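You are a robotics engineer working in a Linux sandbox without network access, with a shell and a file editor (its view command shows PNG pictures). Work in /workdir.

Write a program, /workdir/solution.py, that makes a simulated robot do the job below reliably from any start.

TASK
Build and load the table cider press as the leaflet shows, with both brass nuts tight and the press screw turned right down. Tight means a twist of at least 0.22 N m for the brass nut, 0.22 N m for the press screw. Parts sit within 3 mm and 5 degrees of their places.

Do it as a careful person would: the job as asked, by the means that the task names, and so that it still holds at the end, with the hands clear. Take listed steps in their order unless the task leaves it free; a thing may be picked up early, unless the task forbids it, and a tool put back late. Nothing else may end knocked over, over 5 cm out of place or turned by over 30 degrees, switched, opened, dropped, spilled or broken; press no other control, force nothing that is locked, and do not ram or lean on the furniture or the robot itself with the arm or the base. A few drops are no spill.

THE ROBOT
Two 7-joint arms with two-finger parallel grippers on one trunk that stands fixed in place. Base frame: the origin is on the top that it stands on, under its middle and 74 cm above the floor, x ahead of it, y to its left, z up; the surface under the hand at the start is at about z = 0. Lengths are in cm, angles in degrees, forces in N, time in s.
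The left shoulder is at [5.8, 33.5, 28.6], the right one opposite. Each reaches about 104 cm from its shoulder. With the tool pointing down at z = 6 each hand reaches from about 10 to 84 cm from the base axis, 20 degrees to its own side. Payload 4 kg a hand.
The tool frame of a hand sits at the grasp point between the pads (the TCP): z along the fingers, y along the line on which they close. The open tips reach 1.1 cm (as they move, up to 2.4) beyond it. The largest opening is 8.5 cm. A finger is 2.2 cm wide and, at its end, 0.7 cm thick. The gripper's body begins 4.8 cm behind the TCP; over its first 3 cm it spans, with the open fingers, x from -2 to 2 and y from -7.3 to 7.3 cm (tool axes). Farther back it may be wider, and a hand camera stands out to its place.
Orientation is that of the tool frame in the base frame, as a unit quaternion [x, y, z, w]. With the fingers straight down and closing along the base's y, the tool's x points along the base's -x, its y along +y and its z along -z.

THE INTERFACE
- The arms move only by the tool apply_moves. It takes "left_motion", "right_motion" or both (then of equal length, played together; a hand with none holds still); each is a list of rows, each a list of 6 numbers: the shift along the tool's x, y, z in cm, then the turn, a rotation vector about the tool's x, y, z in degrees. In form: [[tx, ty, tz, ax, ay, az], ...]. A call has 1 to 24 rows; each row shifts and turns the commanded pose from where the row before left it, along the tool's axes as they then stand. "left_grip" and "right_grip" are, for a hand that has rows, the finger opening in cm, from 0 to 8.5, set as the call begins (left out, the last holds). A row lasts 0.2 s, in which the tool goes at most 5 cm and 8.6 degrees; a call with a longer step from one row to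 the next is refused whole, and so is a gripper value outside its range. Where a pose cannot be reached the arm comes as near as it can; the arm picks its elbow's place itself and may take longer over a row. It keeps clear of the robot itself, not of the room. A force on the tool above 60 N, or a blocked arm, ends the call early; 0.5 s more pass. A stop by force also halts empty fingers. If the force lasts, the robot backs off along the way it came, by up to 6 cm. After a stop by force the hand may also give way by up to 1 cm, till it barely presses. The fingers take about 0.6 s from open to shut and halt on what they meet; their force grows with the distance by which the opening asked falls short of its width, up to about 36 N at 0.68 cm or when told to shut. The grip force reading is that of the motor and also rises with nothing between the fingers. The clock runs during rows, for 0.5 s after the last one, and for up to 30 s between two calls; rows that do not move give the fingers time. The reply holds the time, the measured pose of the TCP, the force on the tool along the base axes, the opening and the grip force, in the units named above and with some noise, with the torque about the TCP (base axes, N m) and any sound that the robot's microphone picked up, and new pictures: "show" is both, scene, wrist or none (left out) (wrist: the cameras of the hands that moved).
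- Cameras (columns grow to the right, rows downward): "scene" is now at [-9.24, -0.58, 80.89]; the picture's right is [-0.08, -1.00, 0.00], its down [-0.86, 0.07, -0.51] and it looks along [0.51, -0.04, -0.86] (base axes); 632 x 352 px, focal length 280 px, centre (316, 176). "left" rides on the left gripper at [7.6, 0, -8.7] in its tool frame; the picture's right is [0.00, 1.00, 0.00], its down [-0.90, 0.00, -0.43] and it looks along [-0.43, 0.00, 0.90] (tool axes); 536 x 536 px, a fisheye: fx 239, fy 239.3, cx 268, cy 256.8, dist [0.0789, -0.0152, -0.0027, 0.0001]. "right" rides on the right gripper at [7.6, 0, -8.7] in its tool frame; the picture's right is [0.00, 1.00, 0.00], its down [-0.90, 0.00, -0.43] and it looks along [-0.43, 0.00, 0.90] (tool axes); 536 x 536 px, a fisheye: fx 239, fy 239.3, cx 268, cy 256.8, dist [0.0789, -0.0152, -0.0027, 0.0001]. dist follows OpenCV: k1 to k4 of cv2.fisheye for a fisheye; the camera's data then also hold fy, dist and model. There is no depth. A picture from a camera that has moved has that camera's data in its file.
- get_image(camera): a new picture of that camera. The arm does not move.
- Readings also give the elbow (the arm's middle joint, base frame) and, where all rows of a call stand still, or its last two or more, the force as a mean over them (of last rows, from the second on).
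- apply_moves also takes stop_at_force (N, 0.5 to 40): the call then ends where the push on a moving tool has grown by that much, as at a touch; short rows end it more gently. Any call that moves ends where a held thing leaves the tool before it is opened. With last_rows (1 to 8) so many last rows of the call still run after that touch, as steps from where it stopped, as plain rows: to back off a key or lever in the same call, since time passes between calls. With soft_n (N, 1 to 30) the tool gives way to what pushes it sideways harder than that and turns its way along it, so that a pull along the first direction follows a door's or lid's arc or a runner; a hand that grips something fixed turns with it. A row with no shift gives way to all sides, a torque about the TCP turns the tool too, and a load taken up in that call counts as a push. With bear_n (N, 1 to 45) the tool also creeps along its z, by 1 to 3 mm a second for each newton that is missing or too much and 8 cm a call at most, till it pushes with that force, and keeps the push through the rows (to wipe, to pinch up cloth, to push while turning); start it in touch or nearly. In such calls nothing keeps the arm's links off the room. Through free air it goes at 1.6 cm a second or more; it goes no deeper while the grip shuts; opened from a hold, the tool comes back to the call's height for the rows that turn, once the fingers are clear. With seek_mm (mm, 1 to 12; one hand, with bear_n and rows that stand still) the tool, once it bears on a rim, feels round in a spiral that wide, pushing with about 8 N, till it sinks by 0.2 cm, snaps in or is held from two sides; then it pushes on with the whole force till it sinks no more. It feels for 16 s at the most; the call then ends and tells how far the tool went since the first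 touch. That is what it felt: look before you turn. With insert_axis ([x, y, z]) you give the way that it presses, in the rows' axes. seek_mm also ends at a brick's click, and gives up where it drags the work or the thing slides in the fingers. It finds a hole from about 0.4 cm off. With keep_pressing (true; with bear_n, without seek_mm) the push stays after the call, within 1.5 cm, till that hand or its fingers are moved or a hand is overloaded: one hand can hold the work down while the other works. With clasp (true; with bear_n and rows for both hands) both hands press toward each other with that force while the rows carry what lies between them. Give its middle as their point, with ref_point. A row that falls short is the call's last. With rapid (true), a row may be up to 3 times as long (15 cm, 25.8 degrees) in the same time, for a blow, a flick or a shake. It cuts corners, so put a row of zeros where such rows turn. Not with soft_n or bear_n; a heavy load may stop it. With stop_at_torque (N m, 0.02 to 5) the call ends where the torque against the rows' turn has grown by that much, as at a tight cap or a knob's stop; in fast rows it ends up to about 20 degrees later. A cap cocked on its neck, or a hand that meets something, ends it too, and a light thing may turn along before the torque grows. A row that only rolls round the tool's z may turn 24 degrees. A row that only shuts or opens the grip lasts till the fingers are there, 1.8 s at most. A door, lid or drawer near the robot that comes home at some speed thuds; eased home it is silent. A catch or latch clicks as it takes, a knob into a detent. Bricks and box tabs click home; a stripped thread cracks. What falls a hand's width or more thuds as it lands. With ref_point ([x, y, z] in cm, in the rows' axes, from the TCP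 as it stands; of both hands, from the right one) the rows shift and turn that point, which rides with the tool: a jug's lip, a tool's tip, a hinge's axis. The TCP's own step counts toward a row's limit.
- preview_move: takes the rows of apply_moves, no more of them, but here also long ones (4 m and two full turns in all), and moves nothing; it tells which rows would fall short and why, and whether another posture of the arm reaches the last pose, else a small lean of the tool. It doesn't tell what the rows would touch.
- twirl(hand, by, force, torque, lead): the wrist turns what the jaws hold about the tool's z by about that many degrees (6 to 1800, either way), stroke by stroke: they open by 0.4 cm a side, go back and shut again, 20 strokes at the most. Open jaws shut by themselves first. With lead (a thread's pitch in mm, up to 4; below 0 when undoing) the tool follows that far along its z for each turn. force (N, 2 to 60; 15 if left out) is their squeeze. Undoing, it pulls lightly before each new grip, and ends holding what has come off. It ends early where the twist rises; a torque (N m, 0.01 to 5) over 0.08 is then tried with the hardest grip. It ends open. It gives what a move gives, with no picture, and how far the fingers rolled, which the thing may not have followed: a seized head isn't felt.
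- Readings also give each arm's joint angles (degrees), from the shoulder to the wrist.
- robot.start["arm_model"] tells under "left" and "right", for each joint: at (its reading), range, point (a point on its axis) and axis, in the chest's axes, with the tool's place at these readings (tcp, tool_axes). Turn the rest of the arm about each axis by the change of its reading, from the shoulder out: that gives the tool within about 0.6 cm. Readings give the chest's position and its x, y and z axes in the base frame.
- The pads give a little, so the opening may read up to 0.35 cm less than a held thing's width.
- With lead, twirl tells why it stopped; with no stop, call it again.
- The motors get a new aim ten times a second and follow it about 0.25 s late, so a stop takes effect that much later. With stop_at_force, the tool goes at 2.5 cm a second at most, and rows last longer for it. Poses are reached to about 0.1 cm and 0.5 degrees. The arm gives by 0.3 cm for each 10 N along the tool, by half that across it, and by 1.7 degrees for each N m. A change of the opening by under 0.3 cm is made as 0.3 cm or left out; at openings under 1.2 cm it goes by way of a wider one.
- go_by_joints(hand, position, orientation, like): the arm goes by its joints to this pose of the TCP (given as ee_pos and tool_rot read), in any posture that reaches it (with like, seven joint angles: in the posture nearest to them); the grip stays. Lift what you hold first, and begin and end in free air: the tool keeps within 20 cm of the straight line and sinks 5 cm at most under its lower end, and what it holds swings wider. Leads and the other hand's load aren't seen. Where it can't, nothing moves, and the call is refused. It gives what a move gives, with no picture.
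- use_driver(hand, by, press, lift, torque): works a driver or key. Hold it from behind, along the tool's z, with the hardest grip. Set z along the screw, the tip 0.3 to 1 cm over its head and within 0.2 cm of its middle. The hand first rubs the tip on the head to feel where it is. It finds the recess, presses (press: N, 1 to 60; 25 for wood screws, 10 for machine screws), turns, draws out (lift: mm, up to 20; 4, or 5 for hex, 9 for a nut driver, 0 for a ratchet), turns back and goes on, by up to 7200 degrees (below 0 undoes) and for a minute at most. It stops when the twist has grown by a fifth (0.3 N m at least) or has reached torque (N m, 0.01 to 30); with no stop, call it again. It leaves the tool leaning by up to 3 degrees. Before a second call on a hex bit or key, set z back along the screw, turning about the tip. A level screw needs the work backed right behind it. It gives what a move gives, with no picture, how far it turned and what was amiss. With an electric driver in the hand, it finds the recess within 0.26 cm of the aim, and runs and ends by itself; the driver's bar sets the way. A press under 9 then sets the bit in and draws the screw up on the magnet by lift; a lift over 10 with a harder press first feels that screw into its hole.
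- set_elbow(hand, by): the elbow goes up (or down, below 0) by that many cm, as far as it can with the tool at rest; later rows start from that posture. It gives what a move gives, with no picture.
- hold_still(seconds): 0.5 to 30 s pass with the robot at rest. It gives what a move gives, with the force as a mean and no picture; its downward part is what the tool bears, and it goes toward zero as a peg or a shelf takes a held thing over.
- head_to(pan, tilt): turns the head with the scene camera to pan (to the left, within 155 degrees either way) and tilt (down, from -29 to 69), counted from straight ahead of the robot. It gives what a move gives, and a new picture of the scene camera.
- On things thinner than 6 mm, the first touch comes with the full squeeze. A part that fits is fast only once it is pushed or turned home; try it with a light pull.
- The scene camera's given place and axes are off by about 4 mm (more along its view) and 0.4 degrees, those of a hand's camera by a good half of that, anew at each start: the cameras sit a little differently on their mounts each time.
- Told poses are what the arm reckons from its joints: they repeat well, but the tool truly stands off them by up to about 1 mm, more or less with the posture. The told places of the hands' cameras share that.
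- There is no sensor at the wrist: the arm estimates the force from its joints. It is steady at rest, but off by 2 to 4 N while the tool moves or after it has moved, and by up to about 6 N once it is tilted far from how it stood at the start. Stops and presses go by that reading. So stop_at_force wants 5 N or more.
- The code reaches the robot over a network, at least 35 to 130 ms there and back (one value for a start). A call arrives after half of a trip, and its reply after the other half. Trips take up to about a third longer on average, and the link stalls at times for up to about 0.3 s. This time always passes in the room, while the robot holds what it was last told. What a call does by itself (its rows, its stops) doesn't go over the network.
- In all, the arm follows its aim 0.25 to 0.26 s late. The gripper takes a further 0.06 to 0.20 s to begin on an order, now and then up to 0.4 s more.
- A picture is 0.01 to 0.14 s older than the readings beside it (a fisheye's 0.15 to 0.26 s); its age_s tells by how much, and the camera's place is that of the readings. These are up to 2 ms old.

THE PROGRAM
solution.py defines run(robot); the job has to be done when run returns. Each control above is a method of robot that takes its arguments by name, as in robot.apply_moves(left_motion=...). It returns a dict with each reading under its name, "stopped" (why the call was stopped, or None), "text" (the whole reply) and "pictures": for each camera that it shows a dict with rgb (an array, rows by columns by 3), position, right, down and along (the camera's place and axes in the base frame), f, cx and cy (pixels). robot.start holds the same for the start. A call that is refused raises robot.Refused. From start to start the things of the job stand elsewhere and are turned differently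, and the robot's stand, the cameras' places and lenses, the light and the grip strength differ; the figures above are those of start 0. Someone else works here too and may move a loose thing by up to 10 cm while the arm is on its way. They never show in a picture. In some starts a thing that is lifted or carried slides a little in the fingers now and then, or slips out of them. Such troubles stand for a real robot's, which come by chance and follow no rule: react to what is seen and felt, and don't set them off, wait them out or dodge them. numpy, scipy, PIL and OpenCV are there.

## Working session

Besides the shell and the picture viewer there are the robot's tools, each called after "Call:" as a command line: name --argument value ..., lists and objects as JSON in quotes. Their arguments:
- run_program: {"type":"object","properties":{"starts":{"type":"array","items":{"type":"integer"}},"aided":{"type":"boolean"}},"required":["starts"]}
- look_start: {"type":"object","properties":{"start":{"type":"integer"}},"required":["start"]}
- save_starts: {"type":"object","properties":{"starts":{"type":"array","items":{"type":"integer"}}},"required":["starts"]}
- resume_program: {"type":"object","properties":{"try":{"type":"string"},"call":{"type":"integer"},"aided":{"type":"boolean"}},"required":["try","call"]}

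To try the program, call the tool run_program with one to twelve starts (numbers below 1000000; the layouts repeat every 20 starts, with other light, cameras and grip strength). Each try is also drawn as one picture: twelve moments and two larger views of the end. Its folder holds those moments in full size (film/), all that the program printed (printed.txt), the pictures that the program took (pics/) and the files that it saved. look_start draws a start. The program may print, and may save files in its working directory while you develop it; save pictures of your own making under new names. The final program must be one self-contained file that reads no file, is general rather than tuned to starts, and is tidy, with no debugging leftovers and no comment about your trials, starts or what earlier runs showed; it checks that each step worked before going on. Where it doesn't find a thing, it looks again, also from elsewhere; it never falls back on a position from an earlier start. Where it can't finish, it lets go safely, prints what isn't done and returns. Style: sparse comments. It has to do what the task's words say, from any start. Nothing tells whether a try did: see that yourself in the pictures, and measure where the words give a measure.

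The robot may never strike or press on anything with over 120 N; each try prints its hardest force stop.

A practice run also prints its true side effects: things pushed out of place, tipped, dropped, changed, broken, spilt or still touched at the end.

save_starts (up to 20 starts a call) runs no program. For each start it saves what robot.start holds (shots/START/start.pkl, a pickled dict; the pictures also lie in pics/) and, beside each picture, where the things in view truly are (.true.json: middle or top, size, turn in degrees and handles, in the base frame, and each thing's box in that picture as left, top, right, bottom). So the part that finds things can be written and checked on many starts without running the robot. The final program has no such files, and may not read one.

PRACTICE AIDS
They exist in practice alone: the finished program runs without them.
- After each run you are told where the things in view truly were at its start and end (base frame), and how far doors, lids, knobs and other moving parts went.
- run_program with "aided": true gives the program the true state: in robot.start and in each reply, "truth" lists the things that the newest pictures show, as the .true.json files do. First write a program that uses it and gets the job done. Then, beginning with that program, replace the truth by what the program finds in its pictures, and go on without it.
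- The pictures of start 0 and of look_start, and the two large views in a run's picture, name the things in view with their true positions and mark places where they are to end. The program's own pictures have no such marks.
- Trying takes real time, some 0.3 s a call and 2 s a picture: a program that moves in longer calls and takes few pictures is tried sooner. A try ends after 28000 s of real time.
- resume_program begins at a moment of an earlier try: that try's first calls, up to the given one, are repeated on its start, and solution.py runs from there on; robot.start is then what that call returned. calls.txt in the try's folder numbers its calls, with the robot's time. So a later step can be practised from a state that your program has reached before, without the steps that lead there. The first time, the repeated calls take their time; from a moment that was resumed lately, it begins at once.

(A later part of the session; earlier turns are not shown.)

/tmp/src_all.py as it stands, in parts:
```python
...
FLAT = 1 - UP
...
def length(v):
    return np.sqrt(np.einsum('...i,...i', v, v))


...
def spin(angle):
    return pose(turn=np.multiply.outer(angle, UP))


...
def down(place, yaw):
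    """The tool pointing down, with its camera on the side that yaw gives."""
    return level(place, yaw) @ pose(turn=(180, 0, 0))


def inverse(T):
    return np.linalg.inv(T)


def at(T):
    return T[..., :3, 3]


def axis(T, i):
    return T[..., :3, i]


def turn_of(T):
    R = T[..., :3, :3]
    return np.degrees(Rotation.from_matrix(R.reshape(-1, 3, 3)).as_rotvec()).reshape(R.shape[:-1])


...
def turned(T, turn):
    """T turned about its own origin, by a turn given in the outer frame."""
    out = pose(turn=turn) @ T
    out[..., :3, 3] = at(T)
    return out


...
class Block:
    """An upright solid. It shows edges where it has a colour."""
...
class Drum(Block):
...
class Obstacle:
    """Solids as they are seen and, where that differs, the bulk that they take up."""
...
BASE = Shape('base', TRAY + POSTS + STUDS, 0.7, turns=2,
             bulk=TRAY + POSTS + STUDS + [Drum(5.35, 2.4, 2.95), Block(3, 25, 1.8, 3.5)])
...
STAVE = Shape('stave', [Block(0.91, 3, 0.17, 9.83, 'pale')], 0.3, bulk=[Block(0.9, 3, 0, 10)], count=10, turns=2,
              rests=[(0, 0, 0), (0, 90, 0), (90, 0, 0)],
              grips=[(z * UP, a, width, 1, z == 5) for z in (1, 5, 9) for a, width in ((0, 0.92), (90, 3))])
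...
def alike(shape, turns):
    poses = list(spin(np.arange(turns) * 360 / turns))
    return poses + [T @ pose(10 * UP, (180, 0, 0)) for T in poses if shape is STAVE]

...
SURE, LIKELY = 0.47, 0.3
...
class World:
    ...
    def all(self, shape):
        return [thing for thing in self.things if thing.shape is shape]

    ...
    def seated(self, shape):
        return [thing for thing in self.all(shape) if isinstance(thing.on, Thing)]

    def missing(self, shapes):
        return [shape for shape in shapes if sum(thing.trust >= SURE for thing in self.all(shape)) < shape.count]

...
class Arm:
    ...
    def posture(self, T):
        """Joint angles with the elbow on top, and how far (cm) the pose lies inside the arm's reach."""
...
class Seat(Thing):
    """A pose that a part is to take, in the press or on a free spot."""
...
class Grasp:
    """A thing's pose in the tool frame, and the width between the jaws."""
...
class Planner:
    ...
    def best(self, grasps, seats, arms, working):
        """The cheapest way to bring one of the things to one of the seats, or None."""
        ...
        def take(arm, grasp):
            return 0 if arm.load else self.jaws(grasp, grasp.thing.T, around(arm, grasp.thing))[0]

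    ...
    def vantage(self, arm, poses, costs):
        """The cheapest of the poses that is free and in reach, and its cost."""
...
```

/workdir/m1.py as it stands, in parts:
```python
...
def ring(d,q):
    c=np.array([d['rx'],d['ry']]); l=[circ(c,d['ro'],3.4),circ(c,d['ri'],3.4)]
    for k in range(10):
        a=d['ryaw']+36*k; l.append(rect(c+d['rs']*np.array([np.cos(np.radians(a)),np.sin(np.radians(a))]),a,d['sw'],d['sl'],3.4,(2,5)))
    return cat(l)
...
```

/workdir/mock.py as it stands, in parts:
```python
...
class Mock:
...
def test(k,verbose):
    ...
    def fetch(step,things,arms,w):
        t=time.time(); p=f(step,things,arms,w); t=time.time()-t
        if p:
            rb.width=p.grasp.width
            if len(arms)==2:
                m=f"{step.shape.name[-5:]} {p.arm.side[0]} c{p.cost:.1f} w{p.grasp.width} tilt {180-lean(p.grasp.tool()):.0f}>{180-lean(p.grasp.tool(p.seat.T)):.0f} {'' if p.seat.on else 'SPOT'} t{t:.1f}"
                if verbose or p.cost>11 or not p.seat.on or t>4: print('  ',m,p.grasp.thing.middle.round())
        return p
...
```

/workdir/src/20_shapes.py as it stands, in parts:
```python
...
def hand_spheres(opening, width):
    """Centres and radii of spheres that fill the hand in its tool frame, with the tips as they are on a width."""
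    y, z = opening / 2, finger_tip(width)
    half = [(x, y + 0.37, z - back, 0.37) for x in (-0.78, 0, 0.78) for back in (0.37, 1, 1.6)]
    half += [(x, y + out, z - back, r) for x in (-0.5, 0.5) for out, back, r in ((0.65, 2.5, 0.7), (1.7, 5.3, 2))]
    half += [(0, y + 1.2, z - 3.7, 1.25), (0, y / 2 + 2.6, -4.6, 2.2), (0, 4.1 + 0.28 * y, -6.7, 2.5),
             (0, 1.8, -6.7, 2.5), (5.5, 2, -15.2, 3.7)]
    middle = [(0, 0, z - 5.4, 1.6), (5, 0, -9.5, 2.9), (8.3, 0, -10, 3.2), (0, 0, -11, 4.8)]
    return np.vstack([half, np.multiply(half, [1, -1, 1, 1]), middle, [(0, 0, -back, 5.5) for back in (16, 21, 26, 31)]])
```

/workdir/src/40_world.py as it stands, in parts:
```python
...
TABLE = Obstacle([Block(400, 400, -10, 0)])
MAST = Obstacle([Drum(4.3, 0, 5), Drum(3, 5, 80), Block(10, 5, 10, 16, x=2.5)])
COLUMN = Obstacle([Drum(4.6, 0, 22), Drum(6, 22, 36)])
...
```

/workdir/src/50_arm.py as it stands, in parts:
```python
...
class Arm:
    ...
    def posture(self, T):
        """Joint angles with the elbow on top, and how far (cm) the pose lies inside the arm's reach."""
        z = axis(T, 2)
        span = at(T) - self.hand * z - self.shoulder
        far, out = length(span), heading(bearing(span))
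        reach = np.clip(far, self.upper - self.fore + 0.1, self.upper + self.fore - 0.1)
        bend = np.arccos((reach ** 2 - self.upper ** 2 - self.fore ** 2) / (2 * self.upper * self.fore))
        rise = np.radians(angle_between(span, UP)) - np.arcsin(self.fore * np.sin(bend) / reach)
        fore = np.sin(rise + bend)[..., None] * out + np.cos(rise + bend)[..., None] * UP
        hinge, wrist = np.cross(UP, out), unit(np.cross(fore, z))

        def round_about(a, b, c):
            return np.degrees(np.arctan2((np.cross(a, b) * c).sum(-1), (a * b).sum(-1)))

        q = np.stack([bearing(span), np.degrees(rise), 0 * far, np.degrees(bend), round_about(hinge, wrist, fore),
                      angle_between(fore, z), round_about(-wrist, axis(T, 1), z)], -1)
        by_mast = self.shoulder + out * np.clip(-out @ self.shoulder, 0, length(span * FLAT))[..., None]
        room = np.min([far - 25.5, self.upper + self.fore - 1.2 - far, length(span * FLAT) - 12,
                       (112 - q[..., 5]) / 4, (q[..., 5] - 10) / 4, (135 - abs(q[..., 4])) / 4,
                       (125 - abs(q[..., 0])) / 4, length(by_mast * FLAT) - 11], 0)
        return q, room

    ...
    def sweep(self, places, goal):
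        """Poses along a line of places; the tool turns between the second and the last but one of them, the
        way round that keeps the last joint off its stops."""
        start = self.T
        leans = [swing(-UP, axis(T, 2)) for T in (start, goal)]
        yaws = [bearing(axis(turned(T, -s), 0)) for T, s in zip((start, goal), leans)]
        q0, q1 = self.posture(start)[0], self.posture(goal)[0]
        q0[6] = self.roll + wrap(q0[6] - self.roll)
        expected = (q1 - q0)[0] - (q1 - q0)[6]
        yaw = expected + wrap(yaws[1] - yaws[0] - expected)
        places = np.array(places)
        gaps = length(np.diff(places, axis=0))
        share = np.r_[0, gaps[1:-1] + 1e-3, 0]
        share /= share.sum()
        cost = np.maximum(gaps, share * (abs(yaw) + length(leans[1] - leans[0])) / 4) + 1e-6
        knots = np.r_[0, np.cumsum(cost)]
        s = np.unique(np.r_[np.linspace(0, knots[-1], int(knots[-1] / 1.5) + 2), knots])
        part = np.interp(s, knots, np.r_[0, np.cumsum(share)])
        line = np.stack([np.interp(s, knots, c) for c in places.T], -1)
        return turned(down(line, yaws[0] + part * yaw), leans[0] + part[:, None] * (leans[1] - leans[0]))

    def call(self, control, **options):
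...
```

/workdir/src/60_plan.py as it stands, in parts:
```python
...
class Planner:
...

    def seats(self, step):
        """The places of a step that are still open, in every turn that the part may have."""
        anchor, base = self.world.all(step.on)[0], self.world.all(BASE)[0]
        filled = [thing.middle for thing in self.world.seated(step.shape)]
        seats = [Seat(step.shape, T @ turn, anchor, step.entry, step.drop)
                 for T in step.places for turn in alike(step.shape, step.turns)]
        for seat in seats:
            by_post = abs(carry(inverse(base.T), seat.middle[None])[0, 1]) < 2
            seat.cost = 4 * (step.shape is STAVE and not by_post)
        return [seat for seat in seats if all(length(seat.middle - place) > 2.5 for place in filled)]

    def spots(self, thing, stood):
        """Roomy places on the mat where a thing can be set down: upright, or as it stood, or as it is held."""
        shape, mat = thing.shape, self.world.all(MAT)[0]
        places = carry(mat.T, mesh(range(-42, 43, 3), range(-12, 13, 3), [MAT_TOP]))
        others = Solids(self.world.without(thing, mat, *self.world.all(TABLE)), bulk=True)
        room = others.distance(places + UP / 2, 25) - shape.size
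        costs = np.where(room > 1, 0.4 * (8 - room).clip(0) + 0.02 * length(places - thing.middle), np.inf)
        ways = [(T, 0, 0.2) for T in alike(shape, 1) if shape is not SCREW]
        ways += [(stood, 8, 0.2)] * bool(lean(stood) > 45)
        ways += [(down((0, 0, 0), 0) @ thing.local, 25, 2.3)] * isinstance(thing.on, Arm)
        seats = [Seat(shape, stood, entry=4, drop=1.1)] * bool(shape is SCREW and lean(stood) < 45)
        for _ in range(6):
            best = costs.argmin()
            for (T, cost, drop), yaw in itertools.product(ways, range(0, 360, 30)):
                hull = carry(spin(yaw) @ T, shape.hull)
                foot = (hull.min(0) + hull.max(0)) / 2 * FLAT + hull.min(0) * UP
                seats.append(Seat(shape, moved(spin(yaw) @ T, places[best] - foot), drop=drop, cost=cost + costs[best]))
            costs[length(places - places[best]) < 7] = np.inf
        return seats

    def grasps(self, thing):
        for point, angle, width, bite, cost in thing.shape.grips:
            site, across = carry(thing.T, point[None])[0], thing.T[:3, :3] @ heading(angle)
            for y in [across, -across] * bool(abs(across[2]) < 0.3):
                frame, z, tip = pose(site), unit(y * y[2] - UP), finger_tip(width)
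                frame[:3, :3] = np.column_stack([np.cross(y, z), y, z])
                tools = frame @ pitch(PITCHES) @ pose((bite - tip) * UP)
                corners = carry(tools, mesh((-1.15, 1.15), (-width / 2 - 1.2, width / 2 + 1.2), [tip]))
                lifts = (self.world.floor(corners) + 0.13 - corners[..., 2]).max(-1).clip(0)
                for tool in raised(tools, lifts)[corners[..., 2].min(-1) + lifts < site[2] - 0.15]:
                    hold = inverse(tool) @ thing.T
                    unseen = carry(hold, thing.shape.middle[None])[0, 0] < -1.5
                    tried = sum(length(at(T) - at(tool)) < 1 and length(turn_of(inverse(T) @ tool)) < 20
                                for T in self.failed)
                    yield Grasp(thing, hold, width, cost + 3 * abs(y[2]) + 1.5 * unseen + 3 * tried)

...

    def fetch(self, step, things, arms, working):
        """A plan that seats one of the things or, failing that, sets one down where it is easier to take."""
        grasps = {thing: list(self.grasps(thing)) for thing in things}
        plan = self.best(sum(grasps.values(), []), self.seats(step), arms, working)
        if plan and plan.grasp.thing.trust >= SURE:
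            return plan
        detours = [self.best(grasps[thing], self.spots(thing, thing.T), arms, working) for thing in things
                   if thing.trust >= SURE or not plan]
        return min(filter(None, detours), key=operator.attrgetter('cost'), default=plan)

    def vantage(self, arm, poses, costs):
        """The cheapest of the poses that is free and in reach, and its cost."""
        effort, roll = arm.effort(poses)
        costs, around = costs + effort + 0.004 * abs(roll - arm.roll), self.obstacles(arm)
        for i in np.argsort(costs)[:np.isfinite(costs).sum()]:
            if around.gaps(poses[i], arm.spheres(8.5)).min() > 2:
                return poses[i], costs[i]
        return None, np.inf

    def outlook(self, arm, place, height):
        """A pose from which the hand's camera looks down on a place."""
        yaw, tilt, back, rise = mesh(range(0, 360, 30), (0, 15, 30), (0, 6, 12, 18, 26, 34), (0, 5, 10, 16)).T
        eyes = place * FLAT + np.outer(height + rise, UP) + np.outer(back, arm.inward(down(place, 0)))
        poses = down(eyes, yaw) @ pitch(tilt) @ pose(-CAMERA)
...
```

View /workdir/v/a.png

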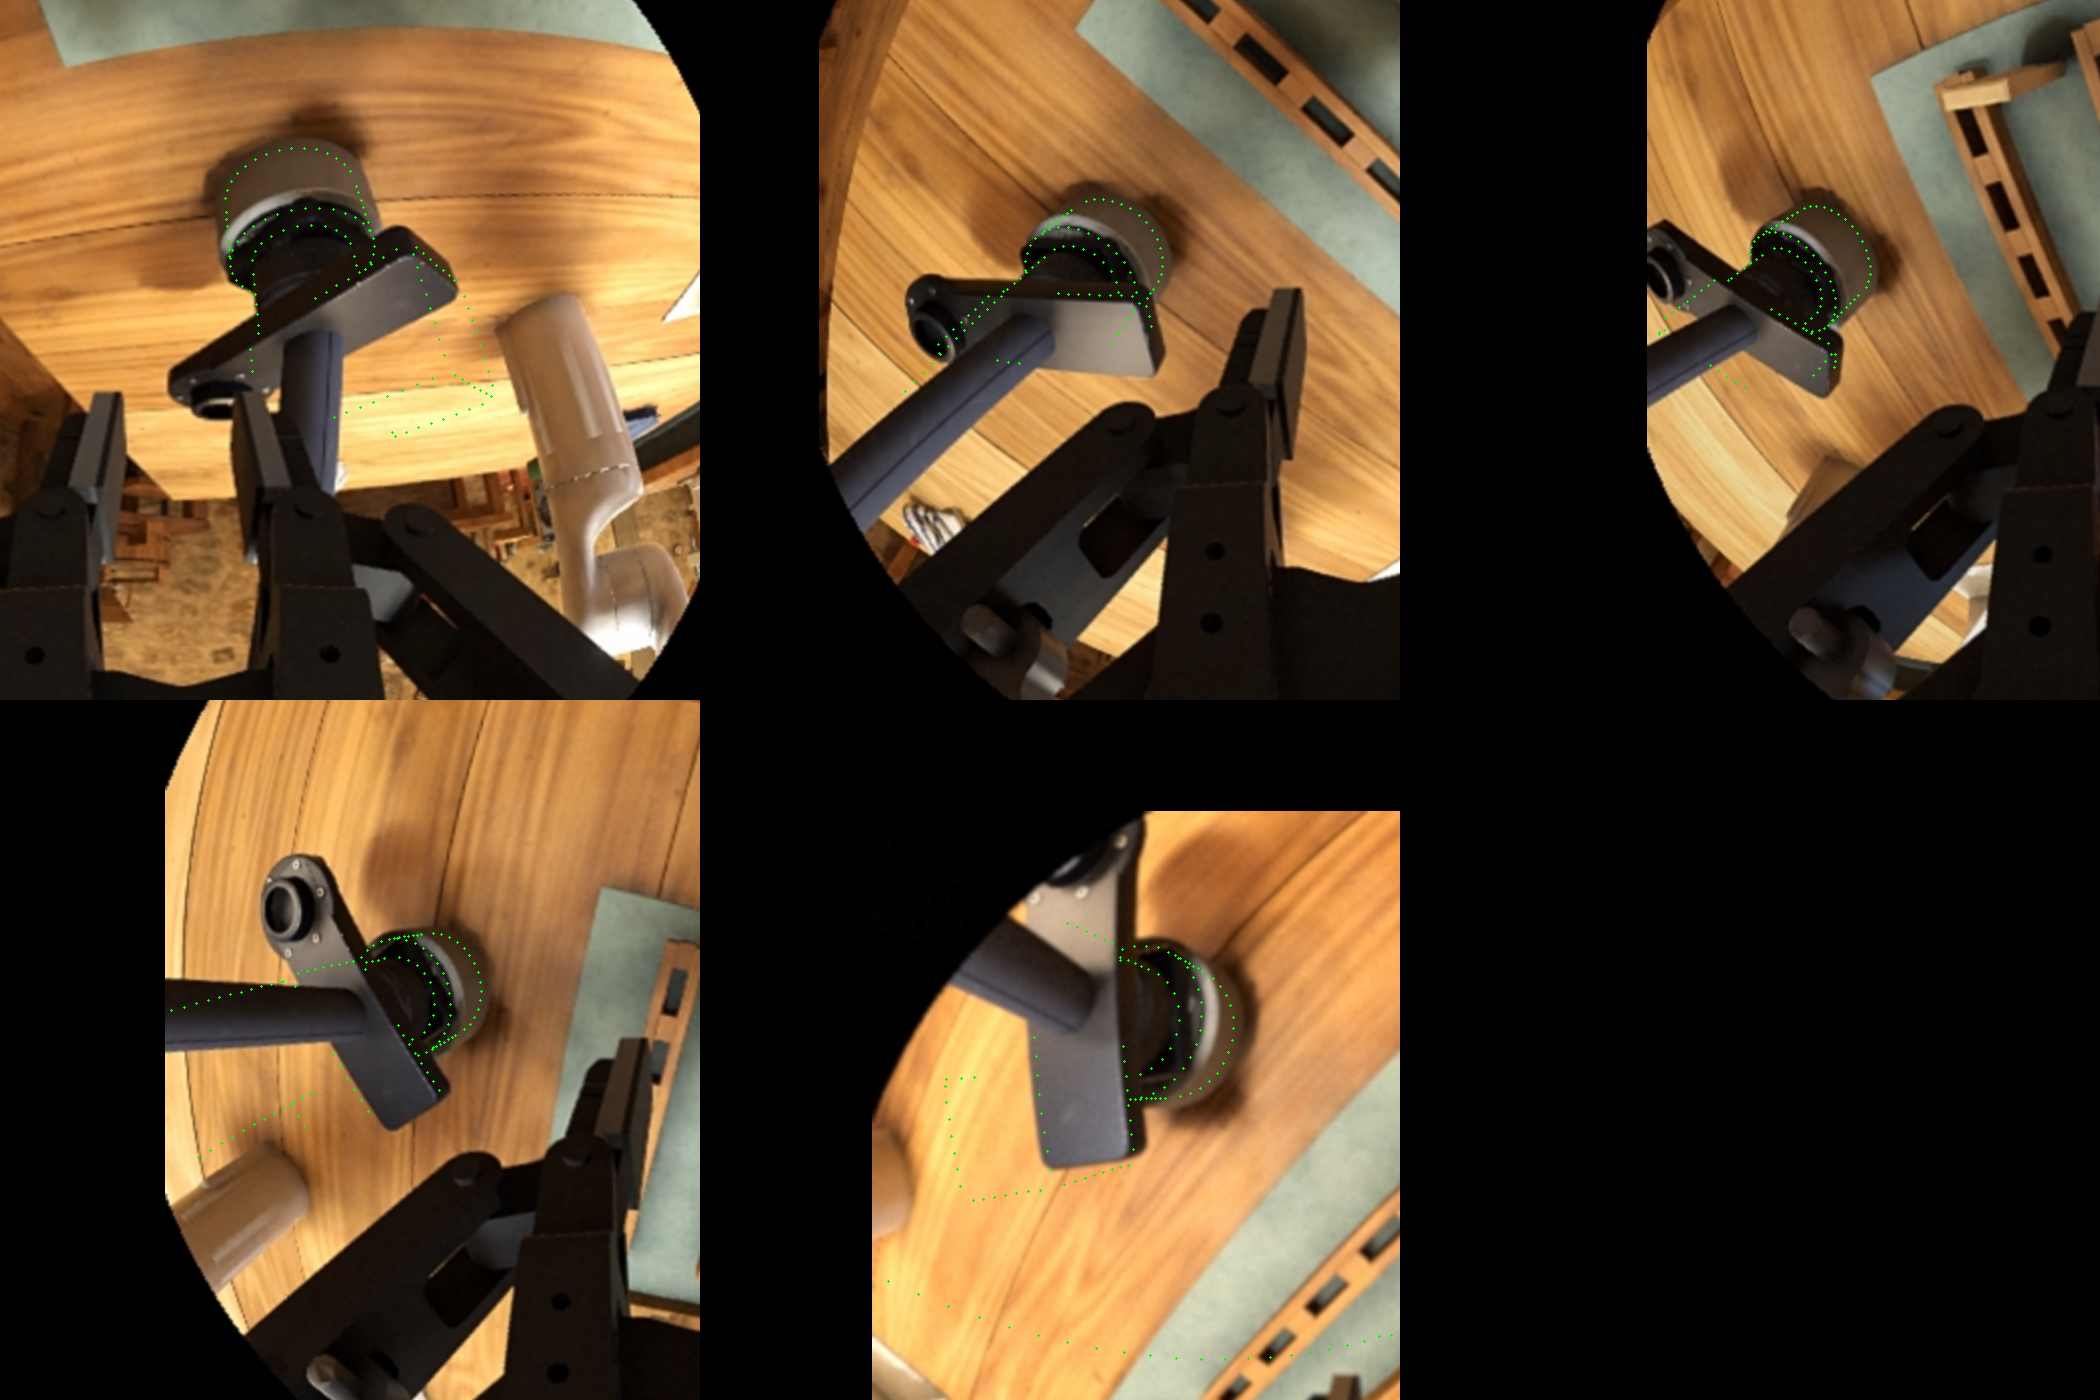

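```bash
cd /workdir; cat > ed.py <<'E'
def sub(f,a,b,n=1):
    f='/workdir/'+f; s=open(f).read(); assert a in s,(f,a); open(f,'w').write(s.replace(a,b) if n==0 else s.replace(a,b,n))
def between(f,a,b,new):
    f='/workdir/'+f; s=open(f).read(); i=s.index(a); j=s.index(b,i); open(f,'w').write(s[:i]+new+s[j:])
GEO,SH,KIT,VIS,WORLD,ARM,PLAN,JOB=['src/'+n+'.py' for n in '10_geometry 20_shapes 25_kit 30_vision 40_world 50_arm 60_plan 70_job'.split()]
E
python3 - <<'E'
from ed import *
sub(WORLD,"MAST = Obstacle([Drum(4.3, 0, 5), Drum(3, 5, 80), Block(10, 5, 10, 16, x=2.5)])","MAST = Obstacle([Drum(4.8, 0, 5), Drum(3.1, 5, 10), Block(16, 5, 9.7, 12), Drum(1.7, 12, 80)])")
sub(ARM,"length(by_mast * FLAT) - 11]","length(by_mast * FLAT) - 9.5]")
sub(SH,"[(0, 0, -back, 5.5) for back in (16, 21, 26, 31)]","[(0, 0, -back, 5.2) for back in (16, 21, 26, 31)]")
sub(ARM,'''        return turned(down(line, yaws[0] + part * yaw), leans[0] + part[:, None] * (leans[1] - leans[0]))
''','''        path = turned(down(line, yaws[0] + part * yaw), leans[0] + part[:, None] * (leans[1] - leans[0]))
        rolls = np.unwrap(np.r_[q0[6], self.posture(path)[0][:, 6]], period=360)[1:]
        limit = max(160, abs(rolls[0]))
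        return path @ spin(rolls.clip(-limit, limit) - rolls)
''')
between(PLAN,"    def seats(self","    def spots(self",'''    def seats(self, step):
        """The places of a step that are still open, in every turn that the part may have. The staves next to
        the posts come first, as the fingers have room there only while the neighbours are missing."""
        anchor, base = self.world.all(step.on)[0], self.world.all(BASE)[0]
        filled = [thing.middle for thing in self.world.seated(step.shape)]
        seats = [Seat(step.shape, T @ turn, anchor, step.entry, step.drop)
                 for T in step.places for turn in alike(step.shape, step.turns)]
        seats = [seat for seat in seats if all(length(seat.middle - place) > 2.5 for place in filled)]
        return [seat for seat in seats if abs((seat.middle - at(base.T)) @ axis(base.T, 1)) < 2] or seats

''')
sub(PLAN,"[(stood, 8, 0.2)]","[(stood, 16, 0.2)]")
sub(PLAN,"thing.local, 25, 2.3)]","thing.local, 40, 2.3)]")
sub(PLAN,"yield Grasp(thing, hold, width, cost + 3 * abs(y[2]) + 1.5 * unseen + 3 * tried)","yield Grasp(thing, hold, width, cost + 3 * abs(y[2]) + 1.5 * unseen + 3 * tried + later)")
sub(PLAN,'''    def grasps(self, thing):
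''','''    def grasps(self, thing):
        """Ways to take a thing. Staves that lie come before those that stand, as they need more room in the ring."""
        later = 8 * (thing.shape is STAVE and abs(thing.T[2, 2]) > 0.7)
''')
between(PLAN,"    def fetch(self","    def vantage(self",'''    def fetch(self, step, things, arms, working):
        """A plan that seats one of the things or, failing that, sets one down where it is easier to take."""
        plan = self.best([grasp for thing in things for grasp in self.grasps(thing)], self.seats(step), arms, working)
        if plan and plan.grasp.thing.trust >= SURE:
            return plan
        detours = [self.detour(step, thing, arms, working) for thing in things if thing.trust >= SURE or not plan]
        return min(filter(None, detours), key=first, default=plan)

    def detour(self, step, thing, arms, working):
        """A plan that sets the thing down, if possible on a spot from which it can be seated."""
        grasps, stood, spots, plans = list(self.grasps(thing)), thing.T, self.spots(thing, thing.T), []
        while len(plans) < 10 and (plan := self.best(grasps, spots, arms, working)):
            thing.T = plan.seat.T
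            onward = self.best(list(self.grasps(thing)), self.seats(step), self.arms, plan.arm)
            thing.T = stood
            if onward:
                return plan
            plans.append(plan._replace(cost=plan.cost + 20))
            for spot in spots:
                spot.cost += 3 * (length(turn_of(inverse(spot.T) @ plan.seat.T)) < 45) + 20 * (spot is plan.seat)
        return plans[0] if plans else None

''')
sub('mock.py',"p.cost>11","p.cost>11+8*(step.shape is STAVE)")
E
(OMP_NUM_THREADS=1 timeout 550 python3 mock.py 25 27 29 20 21 22 23 24 > /tmp/a.txt 2>&1 & OMP_NUM_THREADS=1 timeout 550 python3 mock.py 31 33 30 34 26 28 32 35 > /tmp/b.txt 2>&1; wait); cut -c1-150 /tmp/a.txt /tmp/b.txt | uniq | head -120
```

```text
25
   REACH right [ 50.4  -33.1   27.31] 10.083995434530053 175.8435607295433
   stave l c8.3 w0.92 tilt 36>54 SPOT t0.2 [ 8. -1.  1.]
Trying again: no free way for the hand
STOP no free way for the hand
Trying again: no free way for the hand
Not done: stave, 9 of 10 in place
Not done: top hoop, 0 of 1 in place
Not done: pulp bag, 0 of 1 in place
Not done: pressing plate, 0 of 1 in place
Not done: beam, 0 of 1 in place
Not done: washer, 0 of 2 in place
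Not done: brass nut, 0 of 2 in place
Not done: press screw, 0 of 1 in place
   sim 368 cpu 51 calls 206
27
   stave r c41.3 w3 tilt 24>24 SPOT t6.1 [ 18. -12.   0.]
Trying again: no free way for the hand
Trying again: seek brass nut
STOP seek brass nut
Not done: brass nut, 1 of 2 in place
Not done: press screw, 0 of 1 in place
   sim 696 cpu 40 calls 394
29
   route gap -0.54 0.86 1.87 [15. 37.  7.] [ 44. -17.  21.]
   stave l c10.5 w3 tilt 45>48 SPOT t0.1 [10.  2.  1.]
   route gap 0.27 4.27 0.82 [11. -3. 22.] [11. -3.  8.]
   screw r c20.8 w1 tilt 3>3 SPOT t0.5 [42. 22.  3.]
   sim 766 cpu 24 calls 433
20
   sim 694 cpu 19 calls 392
21
   sim 692 cpu 14 calls 391
22
   sim 701 cpu 18 calls 395
23
   REACH left [15.75 19.53 31.41] -1.0587369389265362 29.092582200273
   sim 691 cpu 17 calls 391
24
   sim 709 cpu 21 calls 396
31
   screw r c20.1 w5.56 tilt 17>17 SPOT t0.5 [34. 16.  3.]
   sim 718 cpu 20 calls 409
33
   screw r c20.6 w1 tilt 3>3 SPOT t0.4 [34. 12.  4.]
   sim 713 cpu 18 calls 408
30
   sim 710 cpu 19 calls 395
34
   stave r c12.2 w3 tilt 24>24 SPOT t0.3 [ 5. 15.  6.]
   sim 713 cpu 20 calls 408
26
   sim 691 cpu 17 calls 391
28
   sim 683 cpu 20 calls 388
32
   sim 694 cpu 20 calls 392
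35
   sim 669 cpu 16 calls 385
```

```bash
cd /workdir; ls; wc -l src/*; cat build.sh
```

```text
__pycache__
ba.py
build.sh
c1.py
c10.py
c11.py
c12.py
c13.py
c14.py
c15.py
c2.py
c3.py
c4.py
c5.py
c6.py
c7.py
c8.py
c9.py
cal0.pkl
caml.pkl
cams.pkl
d.pkl
data.py
debug.py
dev.py
ed.py
inst.pkl
lib0.py
lib1.py
m1.py
m2.py
m3.py
meas.py
mock.py
mont.py
mos.py
old
pics
rp.py
runs
shots
show.py
solution.py
src
start0
t1.py
t2.py
t3.py
t4.py
t5.py
util.py
v
x1.py
x2.py
x3.py
x4.py
x5.py
x6.py
x7.py
x8.py
x9.py
xl.py
xt.py
  133 src/10_geometry.py
  205 src/20_shapes.py
   68 src/25_kit.py
  277 src/30_vision.py
  192 src/40_world.py
  175 src/50_arm.py
  213 src/60_plan.py
  369 src/70_job.py
 1632 total
#!/bin/sh
# ./build.sh            final program
# ./build.sh dev [state.pkl] [extra.py]
cd /workdir && cat src/*.py > solution.py
if [ "$1" = dev ]; then echo "RESUME = '$2'" >> solution.py; cat debug.py $3 >> solution.py; fi
python3 -m py_compile solution.py
```

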